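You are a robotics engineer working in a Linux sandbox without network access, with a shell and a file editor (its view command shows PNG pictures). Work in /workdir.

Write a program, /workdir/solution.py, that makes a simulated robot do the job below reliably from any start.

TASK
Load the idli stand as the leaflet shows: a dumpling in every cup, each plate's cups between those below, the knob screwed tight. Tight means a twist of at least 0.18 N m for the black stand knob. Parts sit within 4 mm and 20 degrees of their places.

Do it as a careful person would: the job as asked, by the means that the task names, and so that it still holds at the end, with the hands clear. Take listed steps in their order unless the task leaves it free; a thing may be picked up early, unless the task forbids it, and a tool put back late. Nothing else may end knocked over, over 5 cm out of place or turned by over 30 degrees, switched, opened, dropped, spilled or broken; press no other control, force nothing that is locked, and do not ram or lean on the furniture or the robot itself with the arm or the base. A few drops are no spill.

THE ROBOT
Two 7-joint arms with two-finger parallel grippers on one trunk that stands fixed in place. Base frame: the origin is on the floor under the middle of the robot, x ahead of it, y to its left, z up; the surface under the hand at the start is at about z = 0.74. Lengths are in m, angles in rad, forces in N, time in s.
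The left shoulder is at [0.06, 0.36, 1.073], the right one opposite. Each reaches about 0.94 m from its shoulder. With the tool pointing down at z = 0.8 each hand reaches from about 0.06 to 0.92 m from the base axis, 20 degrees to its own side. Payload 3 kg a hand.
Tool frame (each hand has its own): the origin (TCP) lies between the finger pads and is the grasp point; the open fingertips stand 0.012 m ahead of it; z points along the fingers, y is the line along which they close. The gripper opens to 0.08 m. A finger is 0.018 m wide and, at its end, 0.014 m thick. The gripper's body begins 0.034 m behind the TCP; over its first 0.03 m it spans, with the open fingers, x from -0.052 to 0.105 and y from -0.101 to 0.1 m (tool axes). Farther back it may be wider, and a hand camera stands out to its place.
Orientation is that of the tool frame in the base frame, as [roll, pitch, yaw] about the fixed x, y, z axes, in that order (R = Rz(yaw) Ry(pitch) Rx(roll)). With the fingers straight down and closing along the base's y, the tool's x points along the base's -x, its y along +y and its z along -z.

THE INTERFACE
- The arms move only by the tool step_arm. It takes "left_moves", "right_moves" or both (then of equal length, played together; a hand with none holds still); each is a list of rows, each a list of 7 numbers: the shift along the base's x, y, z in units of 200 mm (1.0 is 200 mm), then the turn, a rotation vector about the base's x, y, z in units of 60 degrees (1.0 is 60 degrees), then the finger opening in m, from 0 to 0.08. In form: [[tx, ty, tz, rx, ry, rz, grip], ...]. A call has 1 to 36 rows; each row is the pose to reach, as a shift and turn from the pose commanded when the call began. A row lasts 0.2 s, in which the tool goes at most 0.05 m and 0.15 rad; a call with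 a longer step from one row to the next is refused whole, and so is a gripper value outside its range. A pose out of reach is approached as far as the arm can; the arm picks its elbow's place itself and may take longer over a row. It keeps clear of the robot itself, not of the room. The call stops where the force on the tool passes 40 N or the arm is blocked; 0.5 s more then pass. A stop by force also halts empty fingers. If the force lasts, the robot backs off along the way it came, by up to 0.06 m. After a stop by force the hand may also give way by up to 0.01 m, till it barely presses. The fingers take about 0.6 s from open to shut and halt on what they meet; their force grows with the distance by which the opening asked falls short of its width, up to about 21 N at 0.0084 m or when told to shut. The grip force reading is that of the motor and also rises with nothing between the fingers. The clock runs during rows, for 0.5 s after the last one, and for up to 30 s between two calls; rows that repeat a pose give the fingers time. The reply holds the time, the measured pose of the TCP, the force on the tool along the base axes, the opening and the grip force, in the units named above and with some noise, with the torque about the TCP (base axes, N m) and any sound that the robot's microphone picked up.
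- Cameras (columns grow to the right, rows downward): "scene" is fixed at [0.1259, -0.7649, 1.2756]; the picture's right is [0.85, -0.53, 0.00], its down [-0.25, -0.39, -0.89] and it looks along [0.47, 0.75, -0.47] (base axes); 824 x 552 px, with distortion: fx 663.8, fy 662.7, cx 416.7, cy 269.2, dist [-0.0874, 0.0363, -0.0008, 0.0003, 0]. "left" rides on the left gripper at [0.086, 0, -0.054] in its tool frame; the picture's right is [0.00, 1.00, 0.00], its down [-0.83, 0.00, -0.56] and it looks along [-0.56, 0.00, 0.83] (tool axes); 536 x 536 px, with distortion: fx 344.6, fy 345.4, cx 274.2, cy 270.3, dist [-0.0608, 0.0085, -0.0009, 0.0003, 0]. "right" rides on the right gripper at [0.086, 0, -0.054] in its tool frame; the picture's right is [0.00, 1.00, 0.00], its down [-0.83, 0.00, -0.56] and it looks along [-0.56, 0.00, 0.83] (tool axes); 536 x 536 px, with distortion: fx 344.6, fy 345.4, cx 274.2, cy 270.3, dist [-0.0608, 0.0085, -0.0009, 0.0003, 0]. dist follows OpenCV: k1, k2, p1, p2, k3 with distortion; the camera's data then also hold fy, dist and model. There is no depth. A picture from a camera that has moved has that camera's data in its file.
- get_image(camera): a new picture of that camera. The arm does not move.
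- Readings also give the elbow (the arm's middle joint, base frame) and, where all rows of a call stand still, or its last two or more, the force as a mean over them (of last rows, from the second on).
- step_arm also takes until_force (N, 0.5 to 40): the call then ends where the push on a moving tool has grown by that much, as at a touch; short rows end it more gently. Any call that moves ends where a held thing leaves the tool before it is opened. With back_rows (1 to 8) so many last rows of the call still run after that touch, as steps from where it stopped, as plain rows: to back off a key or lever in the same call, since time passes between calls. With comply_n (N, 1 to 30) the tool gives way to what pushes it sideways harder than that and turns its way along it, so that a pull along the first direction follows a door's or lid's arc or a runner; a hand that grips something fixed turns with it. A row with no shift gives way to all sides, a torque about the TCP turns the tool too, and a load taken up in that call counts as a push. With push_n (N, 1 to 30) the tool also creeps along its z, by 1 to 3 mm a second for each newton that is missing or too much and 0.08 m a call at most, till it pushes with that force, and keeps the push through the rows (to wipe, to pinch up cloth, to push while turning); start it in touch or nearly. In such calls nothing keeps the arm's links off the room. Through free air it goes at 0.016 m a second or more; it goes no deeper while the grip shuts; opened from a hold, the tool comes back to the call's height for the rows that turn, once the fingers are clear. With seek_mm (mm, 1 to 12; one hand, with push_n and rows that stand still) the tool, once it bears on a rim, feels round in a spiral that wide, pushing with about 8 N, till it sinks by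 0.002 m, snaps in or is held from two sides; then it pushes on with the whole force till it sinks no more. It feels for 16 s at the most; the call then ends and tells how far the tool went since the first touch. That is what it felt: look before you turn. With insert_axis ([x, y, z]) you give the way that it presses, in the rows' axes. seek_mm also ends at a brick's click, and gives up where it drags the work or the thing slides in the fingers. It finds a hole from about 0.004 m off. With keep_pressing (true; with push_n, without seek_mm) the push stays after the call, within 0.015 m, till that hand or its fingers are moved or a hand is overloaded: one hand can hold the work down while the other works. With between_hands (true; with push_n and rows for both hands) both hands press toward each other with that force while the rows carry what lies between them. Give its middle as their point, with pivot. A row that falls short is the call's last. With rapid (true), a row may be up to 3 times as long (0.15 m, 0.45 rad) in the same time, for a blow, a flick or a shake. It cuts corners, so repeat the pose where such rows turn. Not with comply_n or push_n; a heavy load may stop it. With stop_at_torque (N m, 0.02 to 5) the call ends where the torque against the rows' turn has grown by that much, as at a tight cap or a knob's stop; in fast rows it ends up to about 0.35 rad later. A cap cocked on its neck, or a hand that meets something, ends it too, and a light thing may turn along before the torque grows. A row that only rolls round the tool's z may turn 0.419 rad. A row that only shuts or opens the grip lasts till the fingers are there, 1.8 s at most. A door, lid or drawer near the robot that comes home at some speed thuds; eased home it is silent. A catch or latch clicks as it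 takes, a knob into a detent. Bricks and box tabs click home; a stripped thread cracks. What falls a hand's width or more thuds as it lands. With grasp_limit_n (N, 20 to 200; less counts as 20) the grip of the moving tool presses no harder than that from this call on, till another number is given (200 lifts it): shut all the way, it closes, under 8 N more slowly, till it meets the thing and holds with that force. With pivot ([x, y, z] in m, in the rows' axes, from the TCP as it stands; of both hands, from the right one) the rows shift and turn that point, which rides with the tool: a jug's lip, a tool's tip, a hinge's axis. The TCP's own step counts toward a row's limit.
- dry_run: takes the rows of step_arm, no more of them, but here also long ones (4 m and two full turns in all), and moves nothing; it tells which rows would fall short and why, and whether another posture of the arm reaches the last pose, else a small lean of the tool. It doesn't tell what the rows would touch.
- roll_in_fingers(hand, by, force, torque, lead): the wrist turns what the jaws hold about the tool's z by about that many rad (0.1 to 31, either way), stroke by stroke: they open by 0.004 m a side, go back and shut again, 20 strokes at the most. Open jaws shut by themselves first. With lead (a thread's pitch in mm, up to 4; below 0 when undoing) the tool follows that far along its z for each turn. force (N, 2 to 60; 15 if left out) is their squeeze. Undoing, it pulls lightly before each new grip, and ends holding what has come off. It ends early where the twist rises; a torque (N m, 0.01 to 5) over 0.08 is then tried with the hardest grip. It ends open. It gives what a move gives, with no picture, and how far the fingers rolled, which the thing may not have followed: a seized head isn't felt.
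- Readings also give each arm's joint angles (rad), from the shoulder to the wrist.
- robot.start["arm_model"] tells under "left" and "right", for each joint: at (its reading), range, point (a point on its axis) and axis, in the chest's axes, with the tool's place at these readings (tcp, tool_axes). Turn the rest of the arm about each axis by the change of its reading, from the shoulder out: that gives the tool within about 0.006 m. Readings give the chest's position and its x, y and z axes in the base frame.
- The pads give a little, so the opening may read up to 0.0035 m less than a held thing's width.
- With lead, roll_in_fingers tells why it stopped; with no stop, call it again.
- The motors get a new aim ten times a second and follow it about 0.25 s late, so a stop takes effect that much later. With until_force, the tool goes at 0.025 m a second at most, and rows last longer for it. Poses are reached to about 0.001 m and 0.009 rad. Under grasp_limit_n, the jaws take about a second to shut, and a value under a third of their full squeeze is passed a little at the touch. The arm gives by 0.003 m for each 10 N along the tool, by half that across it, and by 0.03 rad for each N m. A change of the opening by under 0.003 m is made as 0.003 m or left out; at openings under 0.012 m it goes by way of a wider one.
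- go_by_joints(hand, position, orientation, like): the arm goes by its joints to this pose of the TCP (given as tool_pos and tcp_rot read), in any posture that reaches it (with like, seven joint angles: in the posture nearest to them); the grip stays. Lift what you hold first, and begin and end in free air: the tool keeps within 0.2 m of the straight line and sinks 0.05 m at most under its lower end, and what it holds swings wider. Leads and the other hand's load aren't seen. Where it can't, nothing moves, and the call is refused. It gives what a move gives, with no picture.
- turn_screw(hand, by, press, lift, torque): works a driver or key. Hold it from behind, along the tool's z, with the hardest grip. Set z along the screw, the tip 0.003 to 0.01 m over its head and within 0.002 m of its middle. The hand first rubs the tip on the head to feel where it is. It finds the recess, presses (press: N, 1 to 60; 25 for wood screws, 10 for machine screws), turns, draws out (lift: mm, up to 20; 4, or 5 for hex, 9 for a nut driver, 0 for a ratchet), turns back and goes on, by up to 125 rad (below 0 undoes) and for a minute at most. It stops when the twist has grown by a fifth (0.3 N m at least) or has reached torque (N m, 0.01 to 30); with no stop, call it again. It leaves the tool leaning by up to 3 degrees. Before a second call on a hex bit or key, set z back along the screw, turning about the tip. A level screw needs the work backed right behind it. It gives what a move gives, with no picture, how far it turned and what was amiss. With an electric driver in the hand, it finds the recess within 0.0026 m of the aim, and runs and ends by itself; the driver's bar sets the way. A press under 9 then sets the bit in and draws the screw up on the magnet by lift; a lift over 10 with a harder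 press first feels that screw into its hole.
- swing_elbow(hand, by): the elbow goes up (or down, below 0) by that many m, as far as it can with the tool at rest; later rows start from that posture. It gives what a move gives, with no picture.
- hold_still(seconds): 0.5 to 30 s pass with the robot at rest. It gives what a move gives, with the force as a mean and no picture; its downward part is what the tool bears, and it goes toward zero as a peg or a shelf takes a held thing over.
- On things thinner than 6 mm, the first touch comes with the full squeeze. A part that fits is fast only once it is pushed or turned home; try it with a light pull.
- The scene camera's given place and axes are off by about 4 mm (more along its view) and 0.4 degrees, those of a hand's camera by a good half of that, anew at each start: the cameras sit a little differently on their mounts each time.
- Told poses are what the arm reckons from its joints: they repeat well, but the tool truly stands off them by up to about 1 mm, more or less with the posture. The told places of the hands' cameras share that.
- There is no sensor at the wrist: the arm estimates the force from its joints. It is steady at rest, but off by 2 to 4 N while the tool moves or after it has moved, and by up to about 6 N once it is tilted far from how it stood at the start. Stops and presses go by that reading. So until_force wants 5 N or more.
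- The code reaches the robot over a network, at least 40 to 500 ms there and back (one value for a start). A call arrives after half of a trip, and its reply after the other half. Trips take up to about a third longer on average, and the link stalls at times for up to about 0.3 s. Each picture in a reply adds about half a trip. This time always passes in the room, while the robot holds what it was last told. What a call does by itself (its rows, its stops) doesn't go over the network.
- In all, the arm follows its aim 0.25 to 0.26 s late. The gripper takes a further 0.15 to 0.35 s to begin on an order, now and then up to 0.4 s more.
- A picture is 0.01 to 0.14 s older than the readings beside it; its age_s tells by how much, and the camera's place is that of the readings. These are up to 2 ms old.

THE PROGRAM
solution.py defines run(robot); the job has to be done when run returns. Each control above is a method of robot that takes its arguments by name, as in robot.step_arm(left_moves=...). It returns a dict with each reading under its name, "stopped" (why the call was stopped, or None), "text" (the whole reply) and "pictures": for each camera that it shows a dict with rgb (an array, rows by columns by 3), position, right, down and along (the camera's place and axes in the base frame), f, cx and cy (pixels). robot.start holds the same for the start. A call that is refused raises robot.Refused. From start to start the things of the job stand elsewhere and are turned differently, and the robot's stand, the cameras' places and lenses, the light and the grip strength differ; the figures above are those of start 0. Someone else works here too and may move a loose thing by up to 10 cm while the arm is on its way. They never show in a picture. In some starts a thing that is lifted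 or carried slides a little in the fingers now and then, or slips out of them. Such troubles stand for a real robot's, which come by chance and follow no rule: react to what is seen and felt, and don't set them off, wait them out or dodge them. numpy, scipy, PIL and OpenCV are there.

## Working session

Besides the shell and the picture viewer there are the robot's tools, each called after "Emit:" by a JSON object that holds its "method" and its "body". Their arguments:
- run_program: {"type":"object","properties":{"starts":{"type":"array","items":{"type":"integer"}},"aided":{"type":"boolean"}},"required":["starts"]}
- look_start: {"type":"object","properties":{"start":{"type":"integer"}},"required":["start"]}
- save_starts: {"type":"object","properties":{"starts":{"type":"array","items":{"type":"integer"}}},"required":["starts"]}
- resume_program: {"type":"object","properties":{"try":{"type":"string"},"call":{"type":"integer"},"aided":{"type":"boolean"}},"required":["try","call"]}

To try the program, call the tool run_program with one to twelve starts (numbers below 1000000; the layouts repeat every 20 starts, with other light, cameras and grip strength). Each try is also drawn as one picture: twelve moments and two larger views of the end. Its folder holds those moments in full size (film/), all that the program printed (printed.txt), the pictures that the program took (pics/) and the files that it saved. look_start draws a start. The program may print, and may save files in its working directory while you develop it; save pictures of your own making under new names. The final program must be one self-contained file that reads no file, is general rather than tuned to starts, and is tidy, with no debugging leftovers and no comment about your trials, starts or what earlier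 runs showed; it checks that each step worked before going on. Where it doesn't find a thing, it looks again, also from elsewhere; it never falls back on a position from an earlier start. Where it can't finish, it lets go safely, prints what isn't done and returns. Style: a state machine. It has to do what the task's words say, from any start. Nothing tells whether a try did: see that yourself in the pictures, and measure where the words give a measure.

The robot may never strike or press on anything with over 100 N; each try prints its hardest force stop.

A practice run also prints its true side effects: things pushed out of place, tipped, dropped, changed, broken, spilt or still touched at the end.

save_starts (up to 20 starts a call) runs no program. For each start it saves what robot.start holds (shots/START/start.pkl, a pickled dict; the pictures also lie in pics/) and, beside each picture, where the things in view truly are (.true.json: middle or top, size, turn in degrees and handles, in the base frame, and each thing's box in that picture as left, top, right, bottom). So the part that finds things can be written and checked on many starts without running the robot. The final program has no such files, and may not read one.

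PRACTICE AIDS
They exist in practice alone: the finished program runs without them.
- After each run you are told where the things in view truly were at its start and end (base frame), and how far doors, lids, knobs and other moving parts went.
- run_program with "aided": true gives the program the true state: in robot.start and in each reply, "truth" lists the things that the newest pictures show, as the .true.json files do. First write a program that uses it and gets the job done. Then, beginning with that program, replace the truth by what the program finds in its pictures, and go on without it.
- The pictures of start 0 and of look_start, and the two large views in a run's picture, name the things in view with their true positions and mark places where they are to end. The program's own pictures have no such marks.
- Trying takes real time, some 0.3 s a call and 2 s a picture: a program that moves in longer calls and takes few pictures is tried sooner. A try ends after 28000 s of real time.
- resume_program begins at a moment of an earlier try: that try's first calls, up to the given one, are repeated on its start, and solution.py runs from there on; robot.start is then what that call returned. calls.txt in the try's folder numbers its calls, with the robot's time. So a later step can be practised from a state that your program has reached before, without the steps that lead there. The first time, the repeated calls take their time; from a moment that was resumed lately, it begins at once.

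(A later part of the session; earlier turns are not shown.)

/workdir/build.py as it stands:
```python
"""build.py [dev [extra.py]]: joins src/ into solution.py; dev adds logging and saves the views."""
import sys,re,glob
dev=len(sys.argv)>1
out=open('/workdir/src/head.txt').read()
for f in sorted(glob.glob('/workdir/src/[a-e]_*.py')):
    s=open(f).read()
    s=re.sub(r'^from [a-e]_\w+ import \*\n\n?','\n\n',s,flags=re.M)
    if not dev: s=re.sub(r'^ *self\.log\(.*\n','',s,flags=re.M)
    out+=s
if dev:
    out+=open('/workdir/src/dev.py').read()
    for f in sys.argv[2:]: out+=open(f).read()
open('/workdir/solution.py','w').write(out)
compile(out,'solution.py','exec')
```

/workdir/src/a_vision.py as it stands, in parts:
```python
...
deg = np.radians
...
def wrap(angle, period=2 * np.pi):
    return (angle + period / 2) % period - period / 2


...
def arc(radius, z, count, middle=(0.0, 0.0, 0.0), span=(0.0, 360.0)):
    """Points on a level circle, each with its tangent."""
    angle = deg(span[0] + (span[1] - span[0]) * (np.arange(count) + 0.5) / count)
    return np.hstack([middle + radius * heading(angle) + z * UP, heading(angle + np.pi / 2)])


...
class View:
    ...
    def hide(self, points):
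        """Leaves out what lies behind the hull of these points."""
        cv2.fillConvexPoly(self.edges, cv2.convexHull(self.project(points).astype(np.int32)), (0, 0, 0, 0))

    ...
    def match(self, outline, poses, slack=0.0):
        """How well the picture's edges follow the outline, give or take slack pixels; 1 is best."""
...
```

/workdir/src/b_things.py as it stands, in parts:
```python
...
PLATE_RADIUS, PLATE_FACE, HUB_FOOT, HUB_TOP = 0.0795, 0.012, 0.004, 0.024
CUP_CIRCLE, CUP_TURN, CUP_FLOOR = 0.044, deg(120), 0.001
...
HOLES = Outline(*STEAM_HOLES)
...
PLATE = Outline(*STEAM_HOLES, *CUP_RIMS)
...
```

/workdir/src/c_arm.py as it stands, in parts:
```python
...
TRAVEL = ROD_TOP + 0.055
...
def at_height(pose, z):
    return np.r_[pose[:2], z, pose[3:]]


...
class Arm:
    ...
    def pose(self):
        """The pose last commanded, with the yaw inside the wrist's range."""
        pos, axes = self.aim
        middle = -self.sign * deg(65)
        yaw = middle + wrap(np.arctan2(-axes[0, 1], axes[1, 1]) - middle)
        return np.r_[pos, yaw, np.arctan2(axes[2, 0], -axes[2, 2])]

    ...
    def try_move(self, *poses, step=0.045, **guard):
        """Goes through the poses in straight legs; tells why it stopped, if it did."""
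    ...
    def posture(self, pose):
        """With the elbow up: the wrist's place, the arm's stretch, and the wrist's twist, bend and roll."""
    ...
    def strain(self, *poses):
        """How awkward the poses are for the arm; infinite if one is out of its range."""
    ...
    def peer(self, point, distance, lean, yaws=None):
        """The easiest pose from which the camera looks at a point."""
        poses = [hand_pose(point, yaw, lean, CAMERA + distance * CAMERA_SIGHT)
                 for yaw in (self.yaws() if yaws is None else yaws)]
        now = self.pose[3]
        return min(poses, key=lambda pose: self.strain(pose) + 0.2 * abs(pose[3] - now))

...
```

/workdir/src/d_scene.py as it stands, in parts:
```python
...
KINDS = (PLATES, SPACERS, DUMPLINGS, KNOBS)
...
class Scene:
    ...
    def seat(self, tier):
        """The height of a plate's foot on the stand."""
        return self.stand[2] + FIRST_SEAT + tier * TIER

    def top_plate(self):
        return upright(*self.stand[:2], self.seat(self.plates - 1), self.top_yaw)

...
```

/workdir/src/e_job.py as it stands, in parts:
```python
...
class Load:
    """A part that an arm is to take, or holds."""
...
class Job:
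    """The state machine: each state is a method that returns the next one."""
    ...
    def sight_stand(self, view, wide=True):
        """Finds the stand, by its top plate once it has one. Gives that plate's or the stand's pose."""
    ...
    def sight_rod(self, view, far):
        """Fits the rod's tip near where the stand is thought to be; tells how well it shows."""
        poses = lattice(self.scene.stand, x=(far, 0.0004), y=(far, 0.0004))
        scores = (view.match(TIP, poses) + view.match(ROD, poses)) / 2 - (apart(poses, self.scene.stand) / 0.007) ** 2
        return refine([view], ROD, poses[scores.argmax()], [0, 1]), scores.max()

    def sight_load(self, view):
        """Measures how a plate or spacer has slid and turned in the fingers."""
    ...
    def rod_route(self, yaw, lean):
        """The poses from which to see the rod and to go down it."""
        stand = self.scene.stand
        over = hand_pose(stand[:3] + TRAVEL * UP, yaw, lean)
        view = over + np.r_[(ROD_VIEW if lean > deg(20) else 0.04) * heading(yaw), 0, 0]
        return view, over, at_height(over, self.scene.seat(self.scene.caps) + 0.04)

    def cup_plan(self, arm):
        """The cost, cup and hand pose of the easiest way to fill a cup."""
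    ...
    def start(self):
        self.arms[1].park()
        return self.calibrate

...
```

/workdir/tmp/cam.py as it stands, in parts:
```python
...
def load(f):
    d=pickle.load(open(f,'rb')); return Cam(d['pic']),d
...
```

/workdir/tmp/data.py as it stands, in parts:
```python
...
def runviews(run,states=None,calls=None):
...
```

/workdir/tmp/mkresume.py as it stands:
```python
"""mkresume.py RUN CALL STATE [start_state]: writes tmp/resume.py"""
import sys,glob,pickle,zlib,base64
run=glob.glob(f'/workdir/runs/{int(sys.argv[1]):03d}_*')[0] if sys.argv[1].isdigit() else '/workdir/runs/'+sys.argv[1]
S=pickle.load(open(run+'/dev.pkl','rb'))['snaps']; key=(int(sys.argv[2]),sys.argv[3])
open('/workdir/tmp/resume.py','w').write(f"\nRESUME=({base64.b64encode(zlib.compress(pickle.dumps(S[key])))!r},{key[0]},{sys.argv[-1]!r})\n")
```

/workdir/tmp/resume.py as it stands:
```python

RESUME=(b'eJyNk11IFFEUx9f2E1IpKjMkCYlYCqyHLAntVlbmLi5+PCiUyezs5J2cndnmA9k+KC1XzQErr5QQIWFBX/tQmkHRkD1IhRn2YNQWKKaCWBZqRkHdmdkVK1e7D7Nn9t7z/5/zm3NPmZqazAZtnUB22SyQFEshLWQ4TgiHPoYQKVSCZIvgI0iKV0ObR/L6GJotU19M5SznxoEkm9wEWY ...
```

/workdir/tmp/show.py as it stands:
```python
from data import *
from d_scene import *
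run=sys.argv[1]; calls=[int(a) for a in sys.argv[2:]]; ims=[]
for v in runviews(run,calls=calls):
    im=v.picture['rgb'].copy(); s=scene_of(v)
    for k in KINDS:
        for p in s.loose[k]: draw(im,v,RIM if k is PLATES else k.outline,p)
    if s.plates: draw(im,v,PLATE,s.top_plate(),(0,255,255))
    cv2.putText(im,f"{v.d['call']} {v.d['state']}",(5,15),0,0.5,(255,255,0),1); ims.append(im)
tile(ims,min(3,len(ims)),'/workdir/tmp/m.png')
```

```bash
cd /workdir && grep -h " rod " runs/027_*/log.txt runs/028_*/log.txt | awk '{print}' | cut -c1-120 | head -120
```

```text
  58 rod [0 0] [-0.325 -1.62] 0.6558 [0.607] [0.934]
 128 rod [0.0546 0.952] [0.174 0.631] 0.6151 [0.657] [0.533]
 148 rod [0 0] [-0.186 -0.622] 0.4974 [0.479] [0.596]
 213 rod [-0.962 -0.652] [-0.231 -0.601] 0.521 [0.427] [0.824]
 233 rod [0 0] [0.669 -0.852] 0.4504 [0.275] [0.793]
 337 rod [-0.954 -0.468] [-0.434 0.756] 0.5403 [0.325] [0.701]
 356 rod [0 0] [1.09 -0.263] 0.4554 [0.384] [0.757]
 451 rod [1.29 -1.04] [-1.2 1.21] 0.5383 [0.67] [0.124]
  57 rod [0 0] [-0.981 -0.868] 0.6989 [0.688] [0.883]
 126 rod [0.491 -1.1] [0.74 0.541] 0.5588 [0.553] [0.795]
 147 rod [0 0] [0.707 1.11] 0.2986 [0.199] [0.593]
 212 rod [-0.794 -0.768] [-0.325 -0.19] 0.6197 [0.527] [0.786]
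 231 rod [0 0] [-1.08 -0.532] 0.5166 [0.485] [0.751]
 296 rod [-0.926 -0.965] [0.18 0.402] 0.8225 [0.823] [0.808]
 315 rod [0 0] [0.843 -0.868] 0.4099 [0.293] [0.859]
 381 rod [0 -0.459] [0.122 0.258] 0.3787 [0.465] [0.0696]
 421 rod [-3.61 4.16] [0.161 -0.614] 0.5918 [0.744] [0.197]
 461 rod [-4.02 3.05] [0.0876 -0.69] 0.5403 [0.654] [0.0119]
  57 rod [0 0] [-0.893 0.268] 0.5824 [0.506] [0.885]
 128 rod [0.957 -1.25] [0.429 0.242] 0.6805 [0.663] [0.822]
 148 rod [0 0] [0.707 0.0799] 0.7576 [0.733] [0.854]
 215 rod [-0.56 0.716] [0.127 0] 0.6406 [0.632] [0.707]
 234 rod [0 0] [-0.523 0.915] 0.6836 [0.593] [0.913]
 301 rod [0.824 1.8] [0.419 0.269] 0.5758 [0.427] [0.851]
 320 rod [0 0] [-0.793 -0.143] 0.6208 [0.751] [0.319]
 320 TROUBLE sight: the rod is not seen
 323 rod [0 0] [-0.703 -0.217] 0.5371 [0.521] [0.617]
 388 rod [-2.24 -2.66] [0.298 0.745] 0.3274 [0.412] [0.136]
  58 rod [0 0] [-0.459 -0.98] 0.6428 [0.552] [0.925]
 216 rod [-0.299 0.699] [-0.282 0.392] 0.5768 [0.521] [0.78]
 240 rod [0 0] [0.749 -0.488] 0.5755 [0.408] [0.875]
 566 rod [-0.536 -0.369] [-0.315 -0.439] 0.3514 [0.181] [0.748]
 585 rod [0 0] [-1.86 0.0126] 0.4822 [0.514] [0.622]
  57 rod [0 0] [-0.795 -1.54] 0.5219 [0.467] [0.88]
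 126 rod [-0.37 -1.1] [-0.0985 -0.196] 0.3036 [0.203] [0.57]
 146 rod [0 0] [-0.133 -0.904] 0.2501 [0.0258] [0.73]
 210 rod [-0.382 0.48] [-0.0183 0.154] 0.5611 [0.487] [0.771]
 230 rod [0 0] [1.22 -0.434] 0.5172 [0.49] [0.774]
 296 rod [0.0457 1.08] [0.267 0.0902] 0.7416 [0.733] [0.815]
 315 rod [0 0] [0.665 -1.45] 0.5926 [0.583] [0.867]
 380 rod [-1.3 0.697] [-0.192 0.0781] 0.439 [0.481] [0.144]
  57 rod [0 0] [-0.499 -1.1] 0.6105 [0.57] [0.791]
 205 rod [-0.396 0.744] [-0.0102 0.7] 0.6837 [0.697] [0.627]
 255 rod [0 0] [-0.885 -0.0118] 0.2512 [0.107] [0.708]
 459 rod [-0.0424 0.422] [0.481 0.356] 0.6123 [0.611] [0.673]
 479 rod [0 0] [-0.27 0.939] 0.6404 [0.525] [0.858]
 690 rod [0.119 -0.0722] [0.043 -0.258] 0.438 [0.364] [0.583]
  84 rod [0 0] [0.649 -1.26] 0.7011 [0.758] [0.714]
 153 rod [-0.565 0.332] [-0.0317 0.341] 0.6492 [0.567] [0.847]
 173 rod [0 0] [0.461 -0.93] 0.534 [0.467] [0.721]
 238 rod [-1.34 0.476] [-0.17 0.796] 0.5881 [0.49] [0.896]
 257 rod [0 0] [-0.926 -0.428] 0.5667 [0.585] [0.658]
 325 rod [-1.17 -0.375] [0.765 0.361] 0.7604 [0.815] [0.68]
 344 rod [0 0] [0.422 -0.737] 0.4072 [0.45] [0.412]
 344 TROUBLE sight: the rod is not seen
 347 rod [0 0] [0.343 -0.788] 0.4015 [0.388] [0.458]
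 347 TROUBLE sight: the rod is not seen
 350 rod [0 0] [0.333 -0.813] 0.419 [0.415] [0.488]
 350 TROUBLE sight: the rod is not seen
 385 rod [0 0] [-0.412 -1.08] 0.282 [0.252] [0.248]
 385 TROUBLE sight: the rod is not seen
 388 rod [0 0] [-0.292 -1.03] 0.3115 [0.299] [0.39]
 388 TROUBLE sight: the rod is not seen
 391 rod [0 0] [-0.262 -1.05] 0.3489 [0.351] [0.429]
 391 TROUBLE sight: the rod is not seen
 426 rod [0 0] [-0.547 -0.914] 0.3689 [0.38] [0.381]
 426 TROUBLE sight: the rod is not seen
 429 rod [0 0] [-0.583 -1.02] 0.3483 [0.353] [0.369]
 429 TROUBLE sight: the rod is not seen
 432 rod [0 0] [-0.447 -0.89] 0.2823 [0.203] [0.42]
 432 TROUBLE sight: the rod is not seen
 467 rod [0 0] [-0.77 -1.2] 0.3197 [0.328] [0.421]
 467 TROUBLE sight: the rod is not seen
 470 rod [0 0] [-0.532 -0.637] 0.4225 [0.436] [0.444]
 470 TROUBLE sight: the rod is not seen
 473 rod [0 0] [-0.455 -0.484] 0.4208 [0.347] [0.433]
 473 TROUBLE sight: the rod is not seen
 509 rod [0 0] [-0.817 -1.24] 0.3904 [0.438] [0.355]
 509 TROUBLE sight: the rod is not seen
 512 rod [0 0] [-0.89 -1.63] 0.3768 [0.363] [0.522]
 578 rod [0.255 -0.0556] [0.263 0.919] 0.3516 [0.452] [0.17]
  57 rod [0 0] [0.769 0.919] 0.5855 [0.655] [0.43]
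 125 rod [1.79 0.267] [-0.207 0.47] 0.4857 [0.511] [0.389]
 145 rod [0 0] [-1.34 -1.18] 0.5606 [0.599] [0.64]
 209 rod [-0.456 -0.431] [-0.177 0.0783] 0.5654 [0.455] [0.87]
 229 rod [0 0] [0.445 -0.953] 0.4417 [0.299] [0.861]
 295 rod [-0.318 0.73] [-0.252 0.307] 0.6421 [0.596] [0.767]
 314 rod [0 0] [0.43 0.57] 0.454 [0.332] [0.832]
 403 rod [-0.522 0.37] [0.125 -0.181] 0.459 [0.527] [0.19]
  57 rod [0 0] [-0.971 -0.613] 0.7496 [0.697] [0.933]
 126 rod [0.625 0.664] [0.124 0.34] 0.4985 [0.509] [0.508]
 169 rod [0 0] [0.828 -0.852] 0.5496 [0.392] [0.906]
 252 rod [-0.155 0.637] [-0.41 -0.127] 0.6233 [0.433] [0.973]
 271 rod [0 0] [-0.956 0.635] 0.6003 [0.501] [0.983]
 338 rod [0.25 0.315] [-0.212 0.161] 0.4889 [0.299] [0.934]
 357 rod [0 0] [-0.854 -0.935] 0.4842 [0.539] [0.458]
 422 rod [-0.488 -0.43] [0.731 0.138] 0.4676 [0.571] [0.0768]
```

```bash
cd /workdir && grep -n -B4 -A3 "pose was not reached" runs/028_start6/log.txt runs/028_start4/log.txt | cut -c1-260; sed -n 1,5p runs/028_start6/calls.txt | cut -c1-400; grep -E "^ *(59[6-9]|600|70[7-9]|710)\b" runs/028_start6/calls.txt | cut -c1-500
```

```text
runs/028_start6/log.txt-147- 591 inspect None dz -0.2155 yaw 4.129 at [551 -49.8] [0.655] [0.747 0.125 0.104] off [2.27 0 0] collar 0.1449 knob 0.2279 1000
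runs/028_start6/log.txt-148- 594 approach dumpling left [0.505 0.204 0.743 0] [-20 12] -20 [-0.657 -1.66 0 0]
runs/028_start6/log.txt-149- 597   ! grip step_arm stopped in row 2 (left hand): the held thing left the tool; the commanded pose is now the measured one []
runs/028_start6/log.txt-150- 597 grip dumpling 0.033 0.0351 2.6 [505 201 767]
runs/028_start6/log.txt:151: 599 TROUBLE fill_cup: the left arm stopped: the pose was not reached
runs/028_start6/log.txt-152- 601 held -0.8714 0.0359 0 [1.37 1.6]
runs/028_start6/log.txt-153- 619 survey {'plate': 2, 'spacer': 1, 'dumpling': 5, 'knob': 1} [0.55 -0.0518 0.74] 0.7535
runs/028_start6/log.txt-154- 621 inspect None dz -0.4463 yaw 4.13 at [551 -49.9] [0.641] [0.764 0.14 0.0835] off [2.27 0 0] collar 0.2349 knob 0.2394 1000
--
runs/028_start6/log.txt-176- 695 down True [0.42 0.156 0.0428] None [1.2, 2.5, 0.7]
runs/028_start6/log.txt-177- 700 inspect spacer dz -0.6501 yaw 4.46 at [550 -50.2] [0.893] [0.812 0.885 0.794] off [1.62 1.56 0.517] collar 0.7814 knob 0.1623 1111
runs/028_start6/log.txt-178- 703 approach plate right [0.651 -0.389 0.742 0.75] [85 38] 106.5 [0.221 3.02 3.36 3.77]
runs/028_start6/log.txt-179- 707 grip plate 0.0184 0 24.9 [651 -386 775]
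runs/028_start6/log.txt:180: 709 TROUBLE sight: the right arm stopped: the pose was not reached
runs/028_start6/log.txt-181- 712   ! put_back step_arm stopped in row 8 (right hand): the force on the tool changed by as much as was asked; the commanded pose now lies on the row's line, as far along as the tool got []
runs/028_start6/log.txt-182-cpu 471
--
runs/028_start4/log.txt-162- 615   ! grip step_arm stopped in row 2 (left hand): the held thing left the tool; the commanded pose is now the measured one []
runs/028_start4/log.txt-163- 615 grip dumpling 0.0278 0.035 12.9 [497 399 767]
runs/028_start4/log.txt-164- 615 TROUBLE grip: the fingers did not close on the dumpling
runs/028_start4/log.txt-165- 634 survey {'plate': 1, 'spacer': 1, 'dumpling': 5, 'knob': 1} [0.486 0.161 0.74] 0.6437
runs/028_start4/log.txt:166: 635 TROUBLE inspect: the right arm stopped: the pose was not reached
runs/028_start4/log.txt-167- 652 survey {'plate': 1, 'spacer': 1, 'dumpling': 5, 'knob': 1} [0.484 0.162 0.74] 0.6437
runs/028_start4/log.txt-168- 654 inspect None dz -1.113 yaw 0.4931 at [485 161] [0.667] [0.768 0.458 0.224] off [1.9 0 0] collar 0.0007926 knob 0.1579 1000
runs/028_start4/log.txt-169- 656 approach dumpling left [0.496 0.4 0.744 0] [-40 12] -40 [0.885 -0.835 0 0]
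1 1.5 s step_arm
2 3.6 s step_arm
3 4.0 s get_image
4 7.7 s step_arm
5 8.1 s get_image
596 1398.8 s step_arm
597 1400.4 s step_arm
598 1402.9 s step_arm
599 1405.8 s step_arm
600 1407.1 s step_arm
707 1659.7 s step_arm
708 1662.1 s step_arm
709 1665.6 s step_arm
710 1666.9 s step_arm
```

```bash
cd /workdir/tmp && cat > t40.py <<'E'
from data import *
from e_job import *
import types
def job_from(run,key):
    D=pickle.load(open(f'/workdir/runs/{run}/dev.pkl','rb')); d=D['snaps'][key]
    st=pickle.load(open('/workdir/shots/0/start.pkl','rb'))
    robot=types.SimpleNamespace(start=st,Refused=RuntimeError)
    j=Job(robot); K={k.name:k for k in KINDS}; A={a.side:a for a in j.arms}
    for a,x in zip(j.arms,d['arms']): a.__dict__.update(x); a.pos,a.axes=a.aim
    j.scene.__dict__.update(d['scene']); j.scene.loose={K[k]:v for k,v in d['scene']['loose'].items()}
    j.arm=A[d['arm']]; j.placed=K.get(d['placed']); j.uncalibrated=[]
    if d['load']:
        l=d['load']; j.load=Load(K[l['kind']],A[l['arm']],l['source'],l['grasp'],l['end_yaw']); j.load.__dict__.update({k:v for k,v in l.items() if k not in('kind','arm')})
    Job.log=lambda s,*a:print(*a)
    return j
def show(arm,p): 
    w,s,t,b,r=arm.posture(p); print(arm.side,np.round(p[:3],3),np.degrees(p[3:]).round(1),'stretch %.3f twist %.2f bend %.2f roll %.2f'%(s,t,b,r),'strain',round(arm.strain(p),2))
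if __name__=='__main__':
    j=job_from('028_start6',(598,'fill_cup')); show(j.arm,j.arm.pose); c,i,p=j.cup_plan(j.arm); show(j.arm,at_height(p,j.arm.table+TRAVEL))
    j2=job_from('028_start6',(599,'recover')); show(j2.arm,j2.arm.pose)
    print()
    j=job_from('028_start6',(708,'sight')); show(j.arm,j.arm.pose); show(j.arm,j.rod_route(j.load.end_yaw,j.load.grasp[4])[0])
    D=pickle.load(open(f'/workdir/runs/028_start6/dev.pkl','rb')); print([k for k in D['snaps'] if k[0]>705])
    j2=job_from('028_start6',(709,'finish')); show(j2.arm,j2.arm.pose)
    print()
    j=job_from('028_start4',(634,'inspect')); show(j.arm,j.arm.pose); scene,arm=j.scene,j.arm
    yaws = [yaw for yaw in arm.yaws() if abs(wrap(yaw - scene.top_yaw, CUP_TURN)) > deg(48)]
    point = np.r_[scene.stand[:2], scene.seat(max(scene.plates - 1, 0)) + PLATE_FACE]
    show(arm,arm.peer(point, 0.29, deg(8), yaws))
    j2=job_from('028_start4',(635,'recover')); show(j2.arm,j2.arm.pose)
E
python t40.py
```

```text
left [0.505 0.201 0.966] [-20.1  12. ] stretch 0.444 twist 0.00 bend 1.04 roll -0.01 strain 0.0
left [ 0.532 -0.089  0.966] [-85.  22.] stretch 0.638 twist 0.10 bend 1.42 roll -0.58 strain 0.06
left [ 0.526 -0.01   0.966] [-67.4  19.3] stretch 0.583 twist 0.08 bend 1.30 roll -0.40 strain 0.04

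right [ 0.651 -0.386  0.967] [85. 38.] stretch 0.538 twist 0.41 bend 1.16 roll -0.96 strain 0.1
right [0.518 0.06  0.967] [106.2  38. ] stretch 0.616 twist 0.28 bend 1.47 roll -0.78 strain 0.08
[(708, 'sight'), (709, 'finish'), (710, 'put_back')]
right [ 0.551 -0.054  0.967] [100.6  37.7] stretch 0.565 twist 0.33 bend 1.35 roll -0.78 strain 0.08

right [ 0.466 -0.12   1.049] [ 0. 24.] stretch 0.505 twist 0.09 bend 1.44 roll 0.40 strain 0.04
right [0.454 0.122 1.045] [50.  8.] stretch 0.595 twist 0.00 bend 1.29 roll 0.01 strain 0.0
right [0.456 0.072 1.045] [39.6 11.7] stretch 0.575 twist 0.01 bend 1.33 roll 0.12 strain 0.01
```

```bash
cd /workdir && cat > tmp/x2.py <<'E'
def exp(self):
    scene,arm=self.scene,self.arm; R=self.robot
    r=R.hold_still(seconds=0.5); print(r['text'])
    yaws = [yaw for yaw in arm.yaws() if abs(wrap(yaw - scene.top_yaw, CUP_TURN)) > deg(48)]
    point = np.r_[scene.stand[:2], scene.seat(max(scene.plates - 1, 0)) + PLATE_FACE]
    p=arm.peer(point, 0.29, deg(8), yaws)
    print(arm.try_move(p)); print(arm.reply['text'])
    print({k:v for k,v in arm.reply.items() if k not in('text','pictures')})
Job.exp=exp
E
python tmp/mkresume.py 028_start4 634 inspect exp && python build.py dev tmp/x2.py tmp/resume.py; python - <<'E'
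import pickle
st=pickle.load(open('/workdir/shots/0/start.pkl','rb'))
print(st['arm_model']['right'])
E
```

```text
{'at': [0.2152, -0.01292, 0.07226, 2.1129, 0.00052, 1.04161, 0.28693], 'range': [[-2.86234, 2.86234], [-1.72788, 1.72788], [-2.86234, 2.86234], [0.10472, 3.03687], [-2.86234, 2.86234], [-0.57596, 3.12414], [-3.64774, 2.07694]], 'point': [[0.06, -0.36, 0.0], [0.06, -0.36, 0.0], [0.056, -0.3609, 0.316], [0.1351, -0.3375, 0.317], [0.493, -0.2318, 0.1944], [0.493, -0.2318, 0.1944], [0.5774, -0.2069, 0.0874]], 'axis': [[0.0, 0.0, 1.0], [-0.2136, 0.9769, 0.0], [-0.0126, -0.0028, 0.9999], [-0.2836, 0.9589, -0.0009], [0.8279, 0.2444, -0.5048], [-0.2834, 0.959, -0.0005], [0.0001, -0.0005, -1.0]], 'slides': [False, False, False, False, False, False, False], 'tcp': [0.5774, -0.2069, -0.0126], 'tool_axes': [[-1.0, -0.0004, -0.0001], [-0.0004, 1.0, -0.0005], [0.0001, -0.0005, -1.0]]}
```

Emit:
{"method": "resume_program", "body": {"try": "028_start4", "call": 634}}

```text
start 4: the program ran to its end; ended at 1399 s after 2 calls; force stops 0; side effects: dumpling broken; picture: runs/029_start4/film.png
truly, at the start (base frame, m): idli stand middle [0.485, 0.162, 0.826], turned -93.0 degrees; idli plate middle [0.37, 0.526, 0.756], turned -90.0 degrees; rice dumpling middle [0.422, 0.399, 0.761], turned -90.0 degrees; rice dumpling middle [0.497, 0.399, 0.761], turned -40.0 degrees; rice dumpling middle [0.572, 0.399, 0.761], turned 10.0 degrees; steel spacer middle [0.332, 0.397, 0.754], turned -90.0 degrees; idli plate middle [0.368, -0.18, 0.756], turned -73.0 degrees; rice dumpling middle [0.417, -0.052, 0.761], turned -68.0 degrees; rice dumpling middle [0.492, -0.05, 0.761], turned -18.0 degrees; rice dumpling middle [0.567, -0.048, 0.761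], turned 32.0 degrees; steel spacer middle [0.327, -0.052, 0.754], turned -88.0 degrees; idli plate middle [0.544, 0.526, 0.756], turned -60.0 degrees; rice dumpling middle [0.422, 0.329, 0.761], turned -50.0 degrees; rice dumpling middle [0.497, 0.329, 0.761], turned 0.0 degrees; rice dumpling middle [0.572, 0.329, 0.761], turned 50.0 degrees; steel spacer middle [0.383, 0.256, 0.75], turned 165.0 degrees
truly, at the end (base frame, m): idli stand middle [0.485, 0.162, 0.826], turned -93.0 degrees; idli plate middle [0.485, 0.162, 0.851], turned -91.0 degrees; rice dumpling middle [0.422, 0.399, 0.761], turned -90.0 degrees; rice dumpling middle [0.497, 0.399, 0.761], turned -40.0 degrees; rice dumpling middle [0.572, 0.399, 0.761], turned 10.0 degrees; steel spacer middle [0.332, 0.397, 0.754], turned -90.0 degrees; idli plate middle [0.368, -0.18, 0.756], turned -73.0 degrees; rice dumpling middle [0.441, 0.162, 0.817], turned 101.0 degrees; rice dumpling middle [0.507, 0.124, 0.817], turned -43.0 degrees; rice dumpling middle [0.566, -0.046, 0.761], turned 32.0 degrees; idli plate middle [0.485, 0.161, 0.77], turned -91.0 degrees; rice dumpling middle [0.507, 0.199, 0.817], turned -80.0 degrees; rice dumpling middle [0.496, 0.33, 0.761], turned 0.0 degrees; rice dumpling middle [0.53, 0.161, 0.854], turned 50.0 degrees; steel spacer middle [0.485, 0.162, 0.832], turned 140.0 degrees; idli plate middle [0.486, 0.162, 0.81], turned -31.0 degrees
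48, 1.1581]
right_tool_pos: [0.4656, -0.1198, 1.0491]
right_tcp_rot: [-3.141, -0.425, -3.14]
right_contact_force: [0.7, -1.9, -0.1]
right_mean force: [0.72, -1.9, -0.21]
right_moment: [0.3, 0.16, -0.08]
right_finger_gap: 0.08
right_gripper_force: 0.1
right_joint angles: [2.154, -0.492, -1.545, 2.056, -0.225, 1.457, 0.763]
right_elbow: [0.2098, -0.438, 1.352]
chest position: [-0.0001, -0.0003, 1.0732]
chest axes: [[1.0, 0.0, 0.0], [0.0, 1.0, 0.0], [0.0, 0.0, 1.0]]
the pose was not reached
t: 1399.1
left_tool_pos: [0.3895, 0.48, 1.0998]
left_tcp_rot: [3.141, 0.002, 3.138]
left_contact_force: [1.1, -0.3, -1.0]
left_moment: [0.31, -0.03, 0.07]
left_finger_gap: 0.0797
left_gripper_force: 0.0
left_joint angles: [1.1, -1.459, -0.927, 2.494, -0.97, 1.843, 0.572]
left_elbow: [-0.0211, 0.6648, 1.1581]
right_tool_pos: [0.4559, 0.0719, 1.0455]
right_tcp_rot: [3.138, -0.204, -2.449]
right_contact_force: [0.4, -0.6, -1.0]
right_moment: [0.23, 0.11, -0.05]
right_finger_gap: 0.08
right_gripper_force: 0.1
right_joint angles: [2.857, -0.949, -1.604, 1.703, -0.826, 1.623, 0.679]
right_elbow: [0.331, -0.3539, 1.2552]
right hand out of reach, approached as far as the arm can: row 7 (row 7: joint 1 at its end (1 is at the shoulder); short by 0.021 m and 0.07 rad)
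right joints allow a turn about the tool's z of: [1.396, -4.363]
chest position: [-0.0001, -0.0002, 1.0732]
chest axes: [[1.0, 0.0001, 0.0001], [-0.0001, 1.0, -0.0001], [-0.0001, 0.0001, 1.0]]
{'stopped': None, 't': 1399.1, 'left_tool_pos': [0.3895, 0.48, 1.0998], 'left_tcp_rot': [3.141, 0.002, 3.138], 'left_contact_force': [1.1, -0.3, -1.0], 'left_moment': [0.31, -0.03, 0.07], 'left_finger_gap': 0.0797, 'left_gripper_force': 0.0, 'left_joint angles': [1.1, -1.459, -0.927, 2.494, -0.97, 1.843, 0.572], 'left_elbow': [-0.0211, 0.6648, 1.1581], 'right_tool_pos': [0.4559, 0.0719, 1.0455], 'right_tcp_rot': [3.138, -0.204, -2.449], 'right_contact_force': [0.4, -0.6, -1.0], 'right_moment': [0.23, 0.11, -0.05], 'right_finger_gap': 0.08, 'right_gripper_force': 0.1, 'right_joint angles': [2.857, -0.949, -1.604, 1.703, -0.826, 1.623, 0.679], 'right_elbow': [0.331, -0.3539, 1.2552], 'right hand out of reach, approached as far as the arm can': 'row 7 (row 7: joint 1 at its end (1 is at the shoulder); short by 0.021 m and 0.07 rad)', "right joints allow a turn about the tool's z of": [1.396, -4.363], 'chest position': [-0.0001, -0.0002, 1.0732], 'chest axes': [[1.0, 0.0001, 0.0001], [-0.0001, 1.0, -0.0001], [-0.0001, 0.0001, 1.0]]}
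```

```bash
cd /workdir && head -22 runs/028_start7/log.txt | cut -c1-260; grep -n -B3 -A3 "TROUBLE" runs/028_start9/log.txt runs/028_start8/log.txt | cut -c1-240; grep -n poke runs/028_start9/log.txt | head -20
```

```text
  13 calib left [-3.59 0.636 -3.53 0.429 -0.323 6.58] 0.7434 0.3231
  27 calib right [-1.47 0.308 -3.09 2.46 0.821 -2.29] 0.7436 0.2011
  45 survey {'plate': 4, 'spacer': 3, 'dumpling': 12, 'knob': 1} [0.492 0.0689 0.739] 0.7067
  50 approach plate left [0.431 0.433 0.742 -0.0224] [15 38] 16.28 [2.93 1.86 3.1 0.525]
  52   ! grip step_arm stopped in row 5 (left hand): the force on the tool changed by as much as was asked; the commanded pose now lies on the row's line, as far along as the tool got []
  53   ! grip step_arm stopped in row 2 (left hand): the force on the tool changed by as much as was asked; the commanded pose now lies on the row's line, as far along as the tool got []
  53 TROUBLE grip: the fingers met something on the way down to the plate
  72 survey {'plate': 4, 'spacer': 3, 'dumpling': 12, 'knob': 1} [0.491 0.0653 0.74] 0.7067
  77 approach plate right [0.598 -0.286 0.742 0.892] [50 38] 118.9 [-1.52 2.48 2.98 -0.642]
  81 grip plate 0.0182 0 36.4 [596 -283 774]
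  84 load plate [-0.0315 -0.0508 -1.08] [-0.091 1.26 0.459] [0.477]
  84 rod [0 0] [0.649 -1.26] 0.7011 [0.758] [0.714]
  88 poke [-0.0463 0.104 -10.2] [0.2, 2.5, -3.0]
  89 down True [-0.212 0.66 -0.209] None [0.7, 2.2, -0.9]
  94 inspect plate dz 0.2295 yaw 119.9 at [493 66.2] [0.751] [0.173 0.0643 0.0875] off [0 0 0] collar -0.05959 knob 0.223 0000
  97 approach dumpling right [0.529 -0.0943 0.744 0] [40 12] 40 [0.0759 0.785 0 0]
 100 grip dumpling 0.0342 0.0353 1.7 [529 -93.5 766]
 103 held 0.516 0.0342 0.9 [0.686 0.885]
 103 cup 2 0.9035 [35 12] [-0.648 -0.366 0]
 110 inspect dumpling dz -1.164 yaw 119.4 at [494 66.8] [0.715] [0.112 -0.039 0.804] off [0 0 2.03] collar 0.1448 knob 0.2028 0010
 113 approach dumpling right [0.453 -0.102 0.744 0] [45 12] 45 [0.175 0.67 0 0]
 116 grip dumpling 0.0346 0.0353 1.1 [454 -102 767]
runs/028_start9/log.txt-31- 131 down True [0.47 -0.395 0.186] None [-0.8, -1.1, 1.1]
runs/028_start9/log.txt-32- 136 inspect spacer dz -0.9138 yaw -0.2447 at [592 66.1] [0.862] [0.791 0.882 0.672] off [0.317 0.158 2.78] collar 0.8087 knob 0.03885 1111
runs/028_start9/log.txt-33- 139 approach plate left [0.46 0.432 0.742 -0.0131] [10 38] 70.51 [0 0 0 0]
runs/028_start9/log.txt:34: 139 TROUBLE approach: the plate is not where it was
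runs/028_start9/log.txt-35- 157 survey {'plate': 3, 'spacer': 2, 'dumpling': 9, 'knob': 1} [0.592 0.066 0.74] 0.747
runs/028_start9/log.txt-36- 159 inspect None dz -0.7002 yaw 0.2058 at [593 66.5] [0.811] [0.783 0.797 0.898] off [0.29 0.646 2.61] collar 0.6871 knob 0.1875 1111
runs/028_start9/log.txt-37- 162 approach plate right [0.647 -0.287 0.743 0.789] [115 38] 130 [-2.4 1.4 2.1 -2.43]
--
runs/028_start8/log.txt-109- 349 cup 0 0.003707 [35 12] [1.31 0.0476 0]
runs/028_start8/log.txt-110- 356 inspect dumpling dz -1.266 yaw 59.68 at [551 -6.07] [0.854] [0.841 0.902 0.281] off [0.279 0.985 0] collar -0.05014 knob 0.3388 1100
runs/028_start8/log.txt-111- 358 approach dumpling right [0.544 -0.141 0.745 0] [-45 24] -45 [2.43 2.39 0 0]
runs/028_start8/log.txt:112: 358 TROUBLE approach: no dumpling is seen where it can be gripped
runs/028_start8/log.txt-113- 376 survey {'plate': 0, 'spacer': 0, 'dumpling': 1, 'knob': 1} [0.55 0 0.738] 0.6959
runs/028_start8/log.txt-114- 378 inspect None dz -0.4854 yaw 59.81 at [552 -4.61] [0.845] [0.838 0.901 0.199] off [0.689 1.28 0] collar 0.3203 knob 0.3356 1100
runs/028_start8/log.txt-115- 381 approach dumpling left [0.546 -0.139 0.742 0] [-140 24] -140 [0.868 0.952 0 0]
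8:  61 poke [0.299 -0.111 -9.11] [1.0, -0.5, 2.2]
30: 130 poke [-0.453 -0.0592 -10.5] [-0.7, -2.5, 1.1]
43: 174 poke [-0.191 0.77 -1.27] [0.3, 0.0, -1.0]
46: 179 poke [-0.122 -0.154 0.425] [-1.1, -0.1, 0.2]
49: 184 poke [-0.591 -0.0619 -1.47] [1.0, -1.3, -0.4]
50: 188 poke [0.0227 0.219 -9.48] [0.8, 0.6, -1.3]
72: 256 poke [-0.426 -0.217 -10] [1.5, -1.6, -0.4]
79: 275 poke [0.321 0.114 -9.07] [3.0, -0.4, -2.4]
101: 342 poke [-0.0499 -0.52 -9.21] [-1.1, -1.3, 2.0]
108: 361 poke [-0.136 0.407 -9.55] [0.6, 0.0, 1.8]
131: 427 poke [0.0806 0.196 -4.2] [0.0, 0.3, 1.1]
```

```bash
cd /workdir && sed -n 36,56p runs/028_start9/log.txt | cut -c1-260; cd tmp; python show.py 028_start9 139 && cp m.png m2.png && python show.py 028_start7 50 && python -c "
import cv2,numpy as np
cv2.imwrite('m.png',np.hstack([cv2.imread('m.png'),cv2.imread('m2.png')]))"; grep -o "truly.*" ../runs/028_start7/printed.txt | head -2
```

```text
 159 inspect None dz -0.7002 yaw 0.2058 at [593 66.5] [0.811] [0.783 0.797 0.898] off [0.29 0.646 2.61] collar 0.6871 knob 0.1875 1111
 162 approach plate right [0.647 -0.287 0.743 0.789] [115 38] 130 [-2.4 1.4 2.1 -2.43]
 166 grip plate 0.0173 0 25.3 [644 -286 774]
 169 load plate [-0.336 -0.331 -0.604] [0.907 0.0518 -0.583] [0.821]
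 169 rod [0 0] [0.828 -0.852] 0.5496 [0.392] [0.906]
 173   ! thread step_arm stopped in row 3 (right hand): the force on the tool changed by as much as was asked; the commanded pose now lies on the row's line, as far along as the tool got []
 174   ! thread step_arm stopped in row 2 (right hand): the force on the tool changed by as much as was asked; the commanded pose now lies on the row's line, as far along as the tool got []
 174 poke [-0.191 0.77 -1.27] [0.3, 0.0, -1.0]
 178   ! thread step_arm stopped in row 3 (right hand): the force on the tool changed by as much as was asked; the commanded pose now lies on the row's line, as far along as the tool got []
 179   ! thread step_arm stopped in row 2 (right hand): the force on the tool changed by as much as was asked; the commanded pose now lies on the row's line, as far along as the tool got []
 179 poke [-0.122 -0.154 0.425] [-1.1, -0.1, 0.2]
 183   ! thread step_arm stopped in row 3 (right hand): the force on the tool changed by as much as was asked; the commanded pose now lies on the row's line, as far along as the tool got []
 184   ! thread step_arm stopped in row 2 (right hand): the force on the tool changed by as much as was asked; the commanded pose now lies on the row's line, as far along as the tool got []
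 184 poke [-0.591 -0.0619 -1.47] [1.0, -1.3, -0.4]
 188 poke [0.0227 0.219 -9.48] [0.8, 0.6, -1.3]
 189 down True [0.706 -0.497 0.495] None [-0.7, -1.1, 1.0]
 194 inspect plate dz -0.5068 yaw 60.94 at [593 67.2] [0.768] [0.229 0.301 0.212] off [0 0 0] collar -0.007872 knob 0.01476 0000
 197 approach dumpling right [0.599 -0.0903 0.744 0] [-45 12] -45 [-1.56 1.41 0 0]
 200 grip dumpling 0.0348 0.0355 1.1 [598 -89.2 767]
 204 held 0.7083 0.0348 2.1 [0.0259 0.695]
 204 cup 1 0.7275 [150 12] [0.738 -0.0292 0]
```

View /workdir/tmp/m.png

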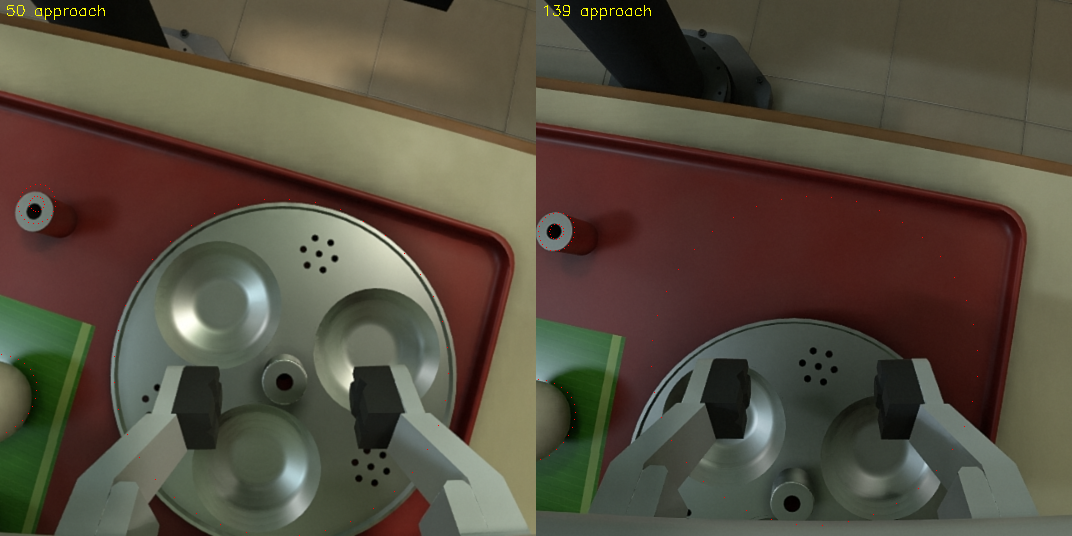

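```bash
cd /workdir/tmp && cat > t41.py <<'E'
from t40 import *
D=pickle.load(open(f'/workdir/runs/028_start7/dev.pkl','rb'))
for k in D['snaps']:
    if 44<k[0]<80: print(k,[np.round(p[:4],4) for p in D['snaps'][k]['scene']['loose']['plate']], [np.round(a['aim'][0],4) for a in D['snaps'][k]['arms']])
E
python t41.py; ls ../runs/028_start7/film | head -3; sed -n 48,56p ../runs/028_start7/calls.txt
```

```text
(45, 'inspect') [array([0.6067, 0.4286, 0.7414, 0.501 ]), array([ 0.4308,  0.4326,  0.7417, -0.0224]), array([ 0.5974, -0.2862,  0.7418,  0.8918]), array([ 0.4224, -0.3047,  0.742 ,  0.3673])] [array([0.4658, 0.12  , 1.0488]), array([ 0.3901, -0.4799,  1.0996])]
(47, 'approach') [array([ 0.5981, -0.2865,  0.7426,  0.8963]), array([0.6067, 0.4286, 0.7414, 0.501 ]), array([ 0.4308,  0.4326,  0.7417, -0.0224]), array([ 0.4224, -0.3047,  0.742 ,  0.3673])] [array([0.4592, 0.1074, 0.9642]), array([ 0.3901, -0.4799,  1.0996])]
(50, 'grip') [array([ 0.4337,  0.4344,  0.7448, -0.0219]), array([ 0.5981, -0.2865,  0.7426,  0.8963]), array([0.6067, 0.4286, 0.7414, 0.501 ]), array([ 0.4224, -0.3047,  0.742 ,  0.3673])] [array([0.4308, 0.4326, 0.8157]), array([ 0.3901, -0.4799,  1.0996])]
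(53, 'recover') [array([ 0.4337,  0.4344,  0.7448, -0.0219]), array([ 0.5981, -0.2865,  0.7426,  0.8963]), array([0.6067, 0.4286, 0.7414, 0.501 ]), array([ 0.4224, -0.3047,  0.742 ,  0.3673])] [array([0.4341, 0.4341, 0.7826]), array([ 0.3901, -0.4799,  1.0996])]
(55, 'survey') [array([ 0.4337,  0.4344,  0.7448, -0.0219]), array([ 0.5981, -0.2865,  0.7426,  0.8963]), array([0.6067, 0.4286, 0.7414, 0.501 ]), array([ 0.4224, -0.3047,  0.742 ,  0.3673])] [array([0.4341, 0.4341, 0.9664]), array([ 0.3901, -0.4799,  1.0996])]
(72, 'inspect') [array([ 0.4226, -0.3047,  0.7419,  0.3678]), array([ 0.5976, -0.2861,  0.7419,  0.892 ]), array([ 0.4325,  0.406 ,  0.7431, -0.0087]), array([0.604 , 0.4312, 0.7422, 0.5004])] [array([0.3901, 0.4801, 1.0994]), array([ 0.4658, -0.12  ,  1.0489])]
(74, 'approach') [array([ 0.4226, -0.3047,  0.7419,  0.3678]), array([ 0.5976, -0.2861,  0.7419,  0.892 ]), array([ 0.4325,  0.406 ,  0.7431, -0.0087]), array([0.604 , 0.4312, 0.7422, 0.5004])] [array([0.3901, 0.4801, 1.0994]), array([0.4581, 0.0267, 0.9643])]
(77, 'grip') [array([ 0.596 , -0.2836,  0.7449,  0.8914]), array([ 0.4213, -0.3023,  0.7447,  0.369 ]), array([ 0.4325,  0.406 ,  0.7431, -0.0087]), array([0.604 , 0.4312, 0.7422, 0.5004])] [array([0.3901, 0.4801, 1.0994]), array([ 0.5976, -0.2861,  0.8159])]
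00_0s.png
01_41s.png
02_96s.png
48 101.4 s step_arm
49 105.1 s step_arm
50 105.3 s get_image
51 108.4 s step_arm
52 110.2 s step_arm
53 111.3 s step_arm
54 112.2 s step_arm
55 113.9 s step_arm
56 115.2 s step_arm
```

```bash
cd /workdir/tmp && python show.py 028_start7 344 385 84
```

```text
(no output)
```

View /workdir/tmp/m.png

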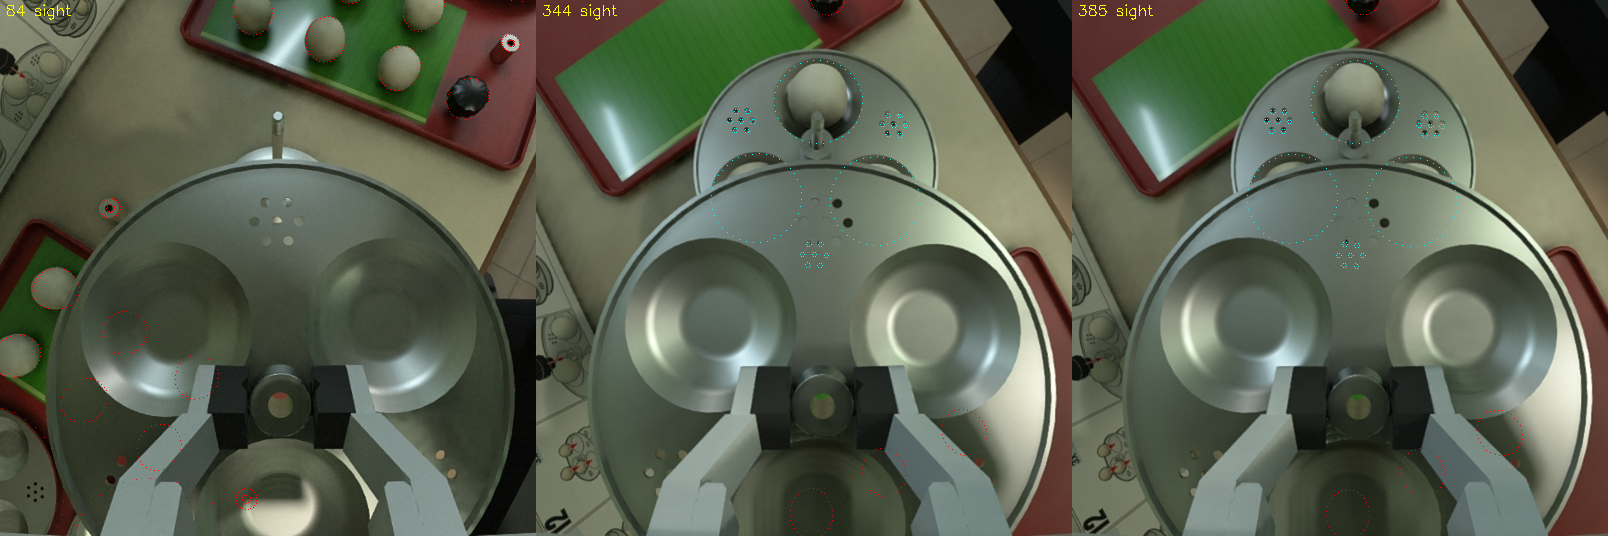

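```bash
cd /workdir/tmp && cat > t42.py <<'E'
from t40 import *
import sys
for run in ['027_start1','027_start2','027_start3']+[f'028_start{k}' for k in range(4,10)]:
    D=pickle.load(open(f'/workdir/runs/{run}/dev.pkl','rb'))
    for v in runviews(run,states=['sight']):
        l=v.d['scene']['load']
        if l['kind']!='plate' or not v.d['scene']['scene']['plates']: continue
        key=max(k for k in D['snaps'] if k[1]=='sight' and k[0]<v.d['call'])
        j=job_from(run,key); Job.log=lambda s,*a:None
        arm=j.arm; arm.pos,arm.axes=v.d['pos'],v.d['rot']; arm.aim=arm.pos,arm.axes
        j.sight_load(v); v.hide(j.load.pose()[:3] + arc(PLATE_RADIUS + 0.002, PLATE_FACE, 48)[:, :3])
        s0=j.scene.stand.copy(); r0,sc=j.sight_rod(v,0.005)
        p=j.sight_stand(v,wide=False)
        if p is None: print(run,v.d['call'],'none'); continue
        r1,sc=j.sight_rod(v,0.002)
        print(run,v.d['call'],'plate-prev',((p-s0)[:2]*1e3).round(1),'dz %.1f'%((p[2]-j.scene.top_plate()[2])*1e3),v.match(HOLES,p).round(2),v.match(PLATE,p).round(2),'rod0-prev',((r0-s0)[:2]*1e3).round(1),'rod1-rod0',((r1-r0)[:2]*1e3).round(1))
E
python t42.py
```

```text
027_start1 148 none
027_start1 233 plate-prev [-0.1 -1. ] dz -0.4 [0.46] [0.47] rod0-prev [ 0.7 -0.8] rod1-rod0 [ 0. -0.]
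027_start1 356 plate-prev [ 0.5 -0.8] dz 0.3 [0.47] [0.57] rod0-prev [ 1.1 -0.3] rod1-rod0 [0. 0.]
027_start2 147 none
027_start2 231 none
027_start2 315 none
027_start3 148 none
027_start3 234 plate-prev [-0.4  0.5] dz -0.2 [0.44] [0.46] rod0-prev [-0.5  0.9] rod1-rod0 [0. 0.]
027_start3 320 plate-prev [-0.9  0.3] dz -0.9 [0.67] [0.69] rod0-prev [-0.8 -0.1] rod1-rod0 [-0.1  0.1]
027_start3 323 plate-prev [-0.9  0.2] dz -0.7 [0.69] [0.69] rod0-prev [-0.7 -0.2] rod1-rod0 [-0.  0.]
028_start4 240 none
028_start4 585 plate-prev [-1.2 -0.1] dz 0.1 [0.72] [0.61] rod0-prev [-1.9  0. ] rod1-rod0 [0. 0.]
028_start5 146 none
028_start5 230 plate-prev [ 0.2 -0.6] dz -0.3 [0.47] [0.48] rod0-prev [ 1.2 -0.4] rod1-rod0 [-0.  0.]
028_start5 315 plate-prev [-0.3 -1. ] dz 0.2 [0.45] [0.61] rod0-prev [ 0.7 -1.5] rod1-rod0 [-0. -0.]
028_start6 255 none
028_start6 479 plate-prev [0.2 0.2] dz 0.7 [0.41] [0.51] rod0-prev [-0.3  0.9] rod1-rod0 [0. 0.]
028_start7 173 none
028_start7 257 plate-prev [-1.1 -0.9] dz 0.3 [0.58] [0.56] rod0-prev [-0.9 -0.4] rod1-rod0 [0. 0.]
028_start7 344 plate-prev [ 0.  -0.9] dz 0.8 [0.68] [0.71] rod0-prev [ 0.4 -0.7] rod1-rod0 [ 0. -0.]
028_start7 347 plate-prev [-0.1 -1. ] dz 0.8 [0.63] [0.68] rod0-prev [ 0.3 -0.8] rod1-rod0 [ 0. -0.]
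028_start7 350 plate-prev [-0.1 -0.9] dz 0.8 [0.63] [0.69] rod0-prev [ 0.3 -0.8] rod1-rod0 [ 0. -0.]
028_start7 385 plate-prev [-1.  -1.3] dz 0.4 [0.71] [0.74] rod0-prev [-0.4 -1.1] rod1-rod0 [ 0. -0.]
028_start7 388 plate-prev [-0.9 -1.4] dz 0.4 [0.68] [0.71] rod0-prev [-0.3 -1. ] rod1-rod0 [ 0. -0.]
028_start7 391 plate-prev [-0.9 -1.4] dz 0.4 [0.69] [0.72] rod0-prev [-0.3 -1. ] rod1-rod0 [-0. -0.]
028_start7 426 plate-prev [-1.  -1.1] dz 0.8 [0.72] [0.74] rod0-prev [-0.5 -0.9] rod1-rod0 [ 0. -0.]
028_start7 429 plate-prev [-1.  -1.1] dz 0.9 [0.73] [0.74] rod0-prev [-0.6 -1. ] rod1-rod0 [-0.  0.]
028_start7 432 plate-prev [-0.9 -1.3] dz 0.6 [0.67] [0.71] rod0-prev [-0.4 -0.9] rod1-rod0 [-0. -0.]
028_start7 467 plate-prev [-0.9 -1.2] dz 0.5 [0.7] [0.69] rod0-prev [-0.8 -1.2] rod1-rod0 [-0. -0.]
028_start7 470 plate-prev [-1.  -1.1] dz 0.5 [0.71] [0.69] rod0-prev [-0.5 -0.6] rod1-rod0 [-0. -0.]
028_start7 473 plate-prev [-1.  -1.1] dz 0.5 [0.71] [0.69] rod0-prev [-0.5 -0.5] rod1-rod0 [0. 0.]
028_start7 509 plate-prev [-1.  -1.3] dz 1.0 [0.64] [0.67] rod0-prev [-0.8 -1.2] rod1-rod0 [ 0. -0.]
028_start7 512 plate-prev [-1.2 -1.8] dz 1.0 [0.71] [0.71] rod0-prev [-0.9 -1.6] rod1-rod0 [0. 0.]
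028_start8 145 none
028_start8 229 plate-prev [-0.3 -1. ] dz -0.5 [0.47] [0.48] rod0-prev [ 0.4 -1. ] rod1-rod0 [-0.  0.]
028_start8 314 plate-prev [0.7 0.9] dz 0.5 [0.49] [0.62] rod0-prev [0.4 0.6] rod1-rod0 [-0.  0.]
028_start9 169 none
028_start9 271 plate-prev [-0.5  1.1] dz -0.1 [0.33] [0.46] rod0-prev [-1.   0.6] rod1-rod0 [-0.  0.]
028_start9 357 plate-prev [-0.7 -0.4] dz 0.0 [0.77] [0.73] rod0-prev [-0.9 -0.9] rod1-rod0 [ 0. -0.]
```

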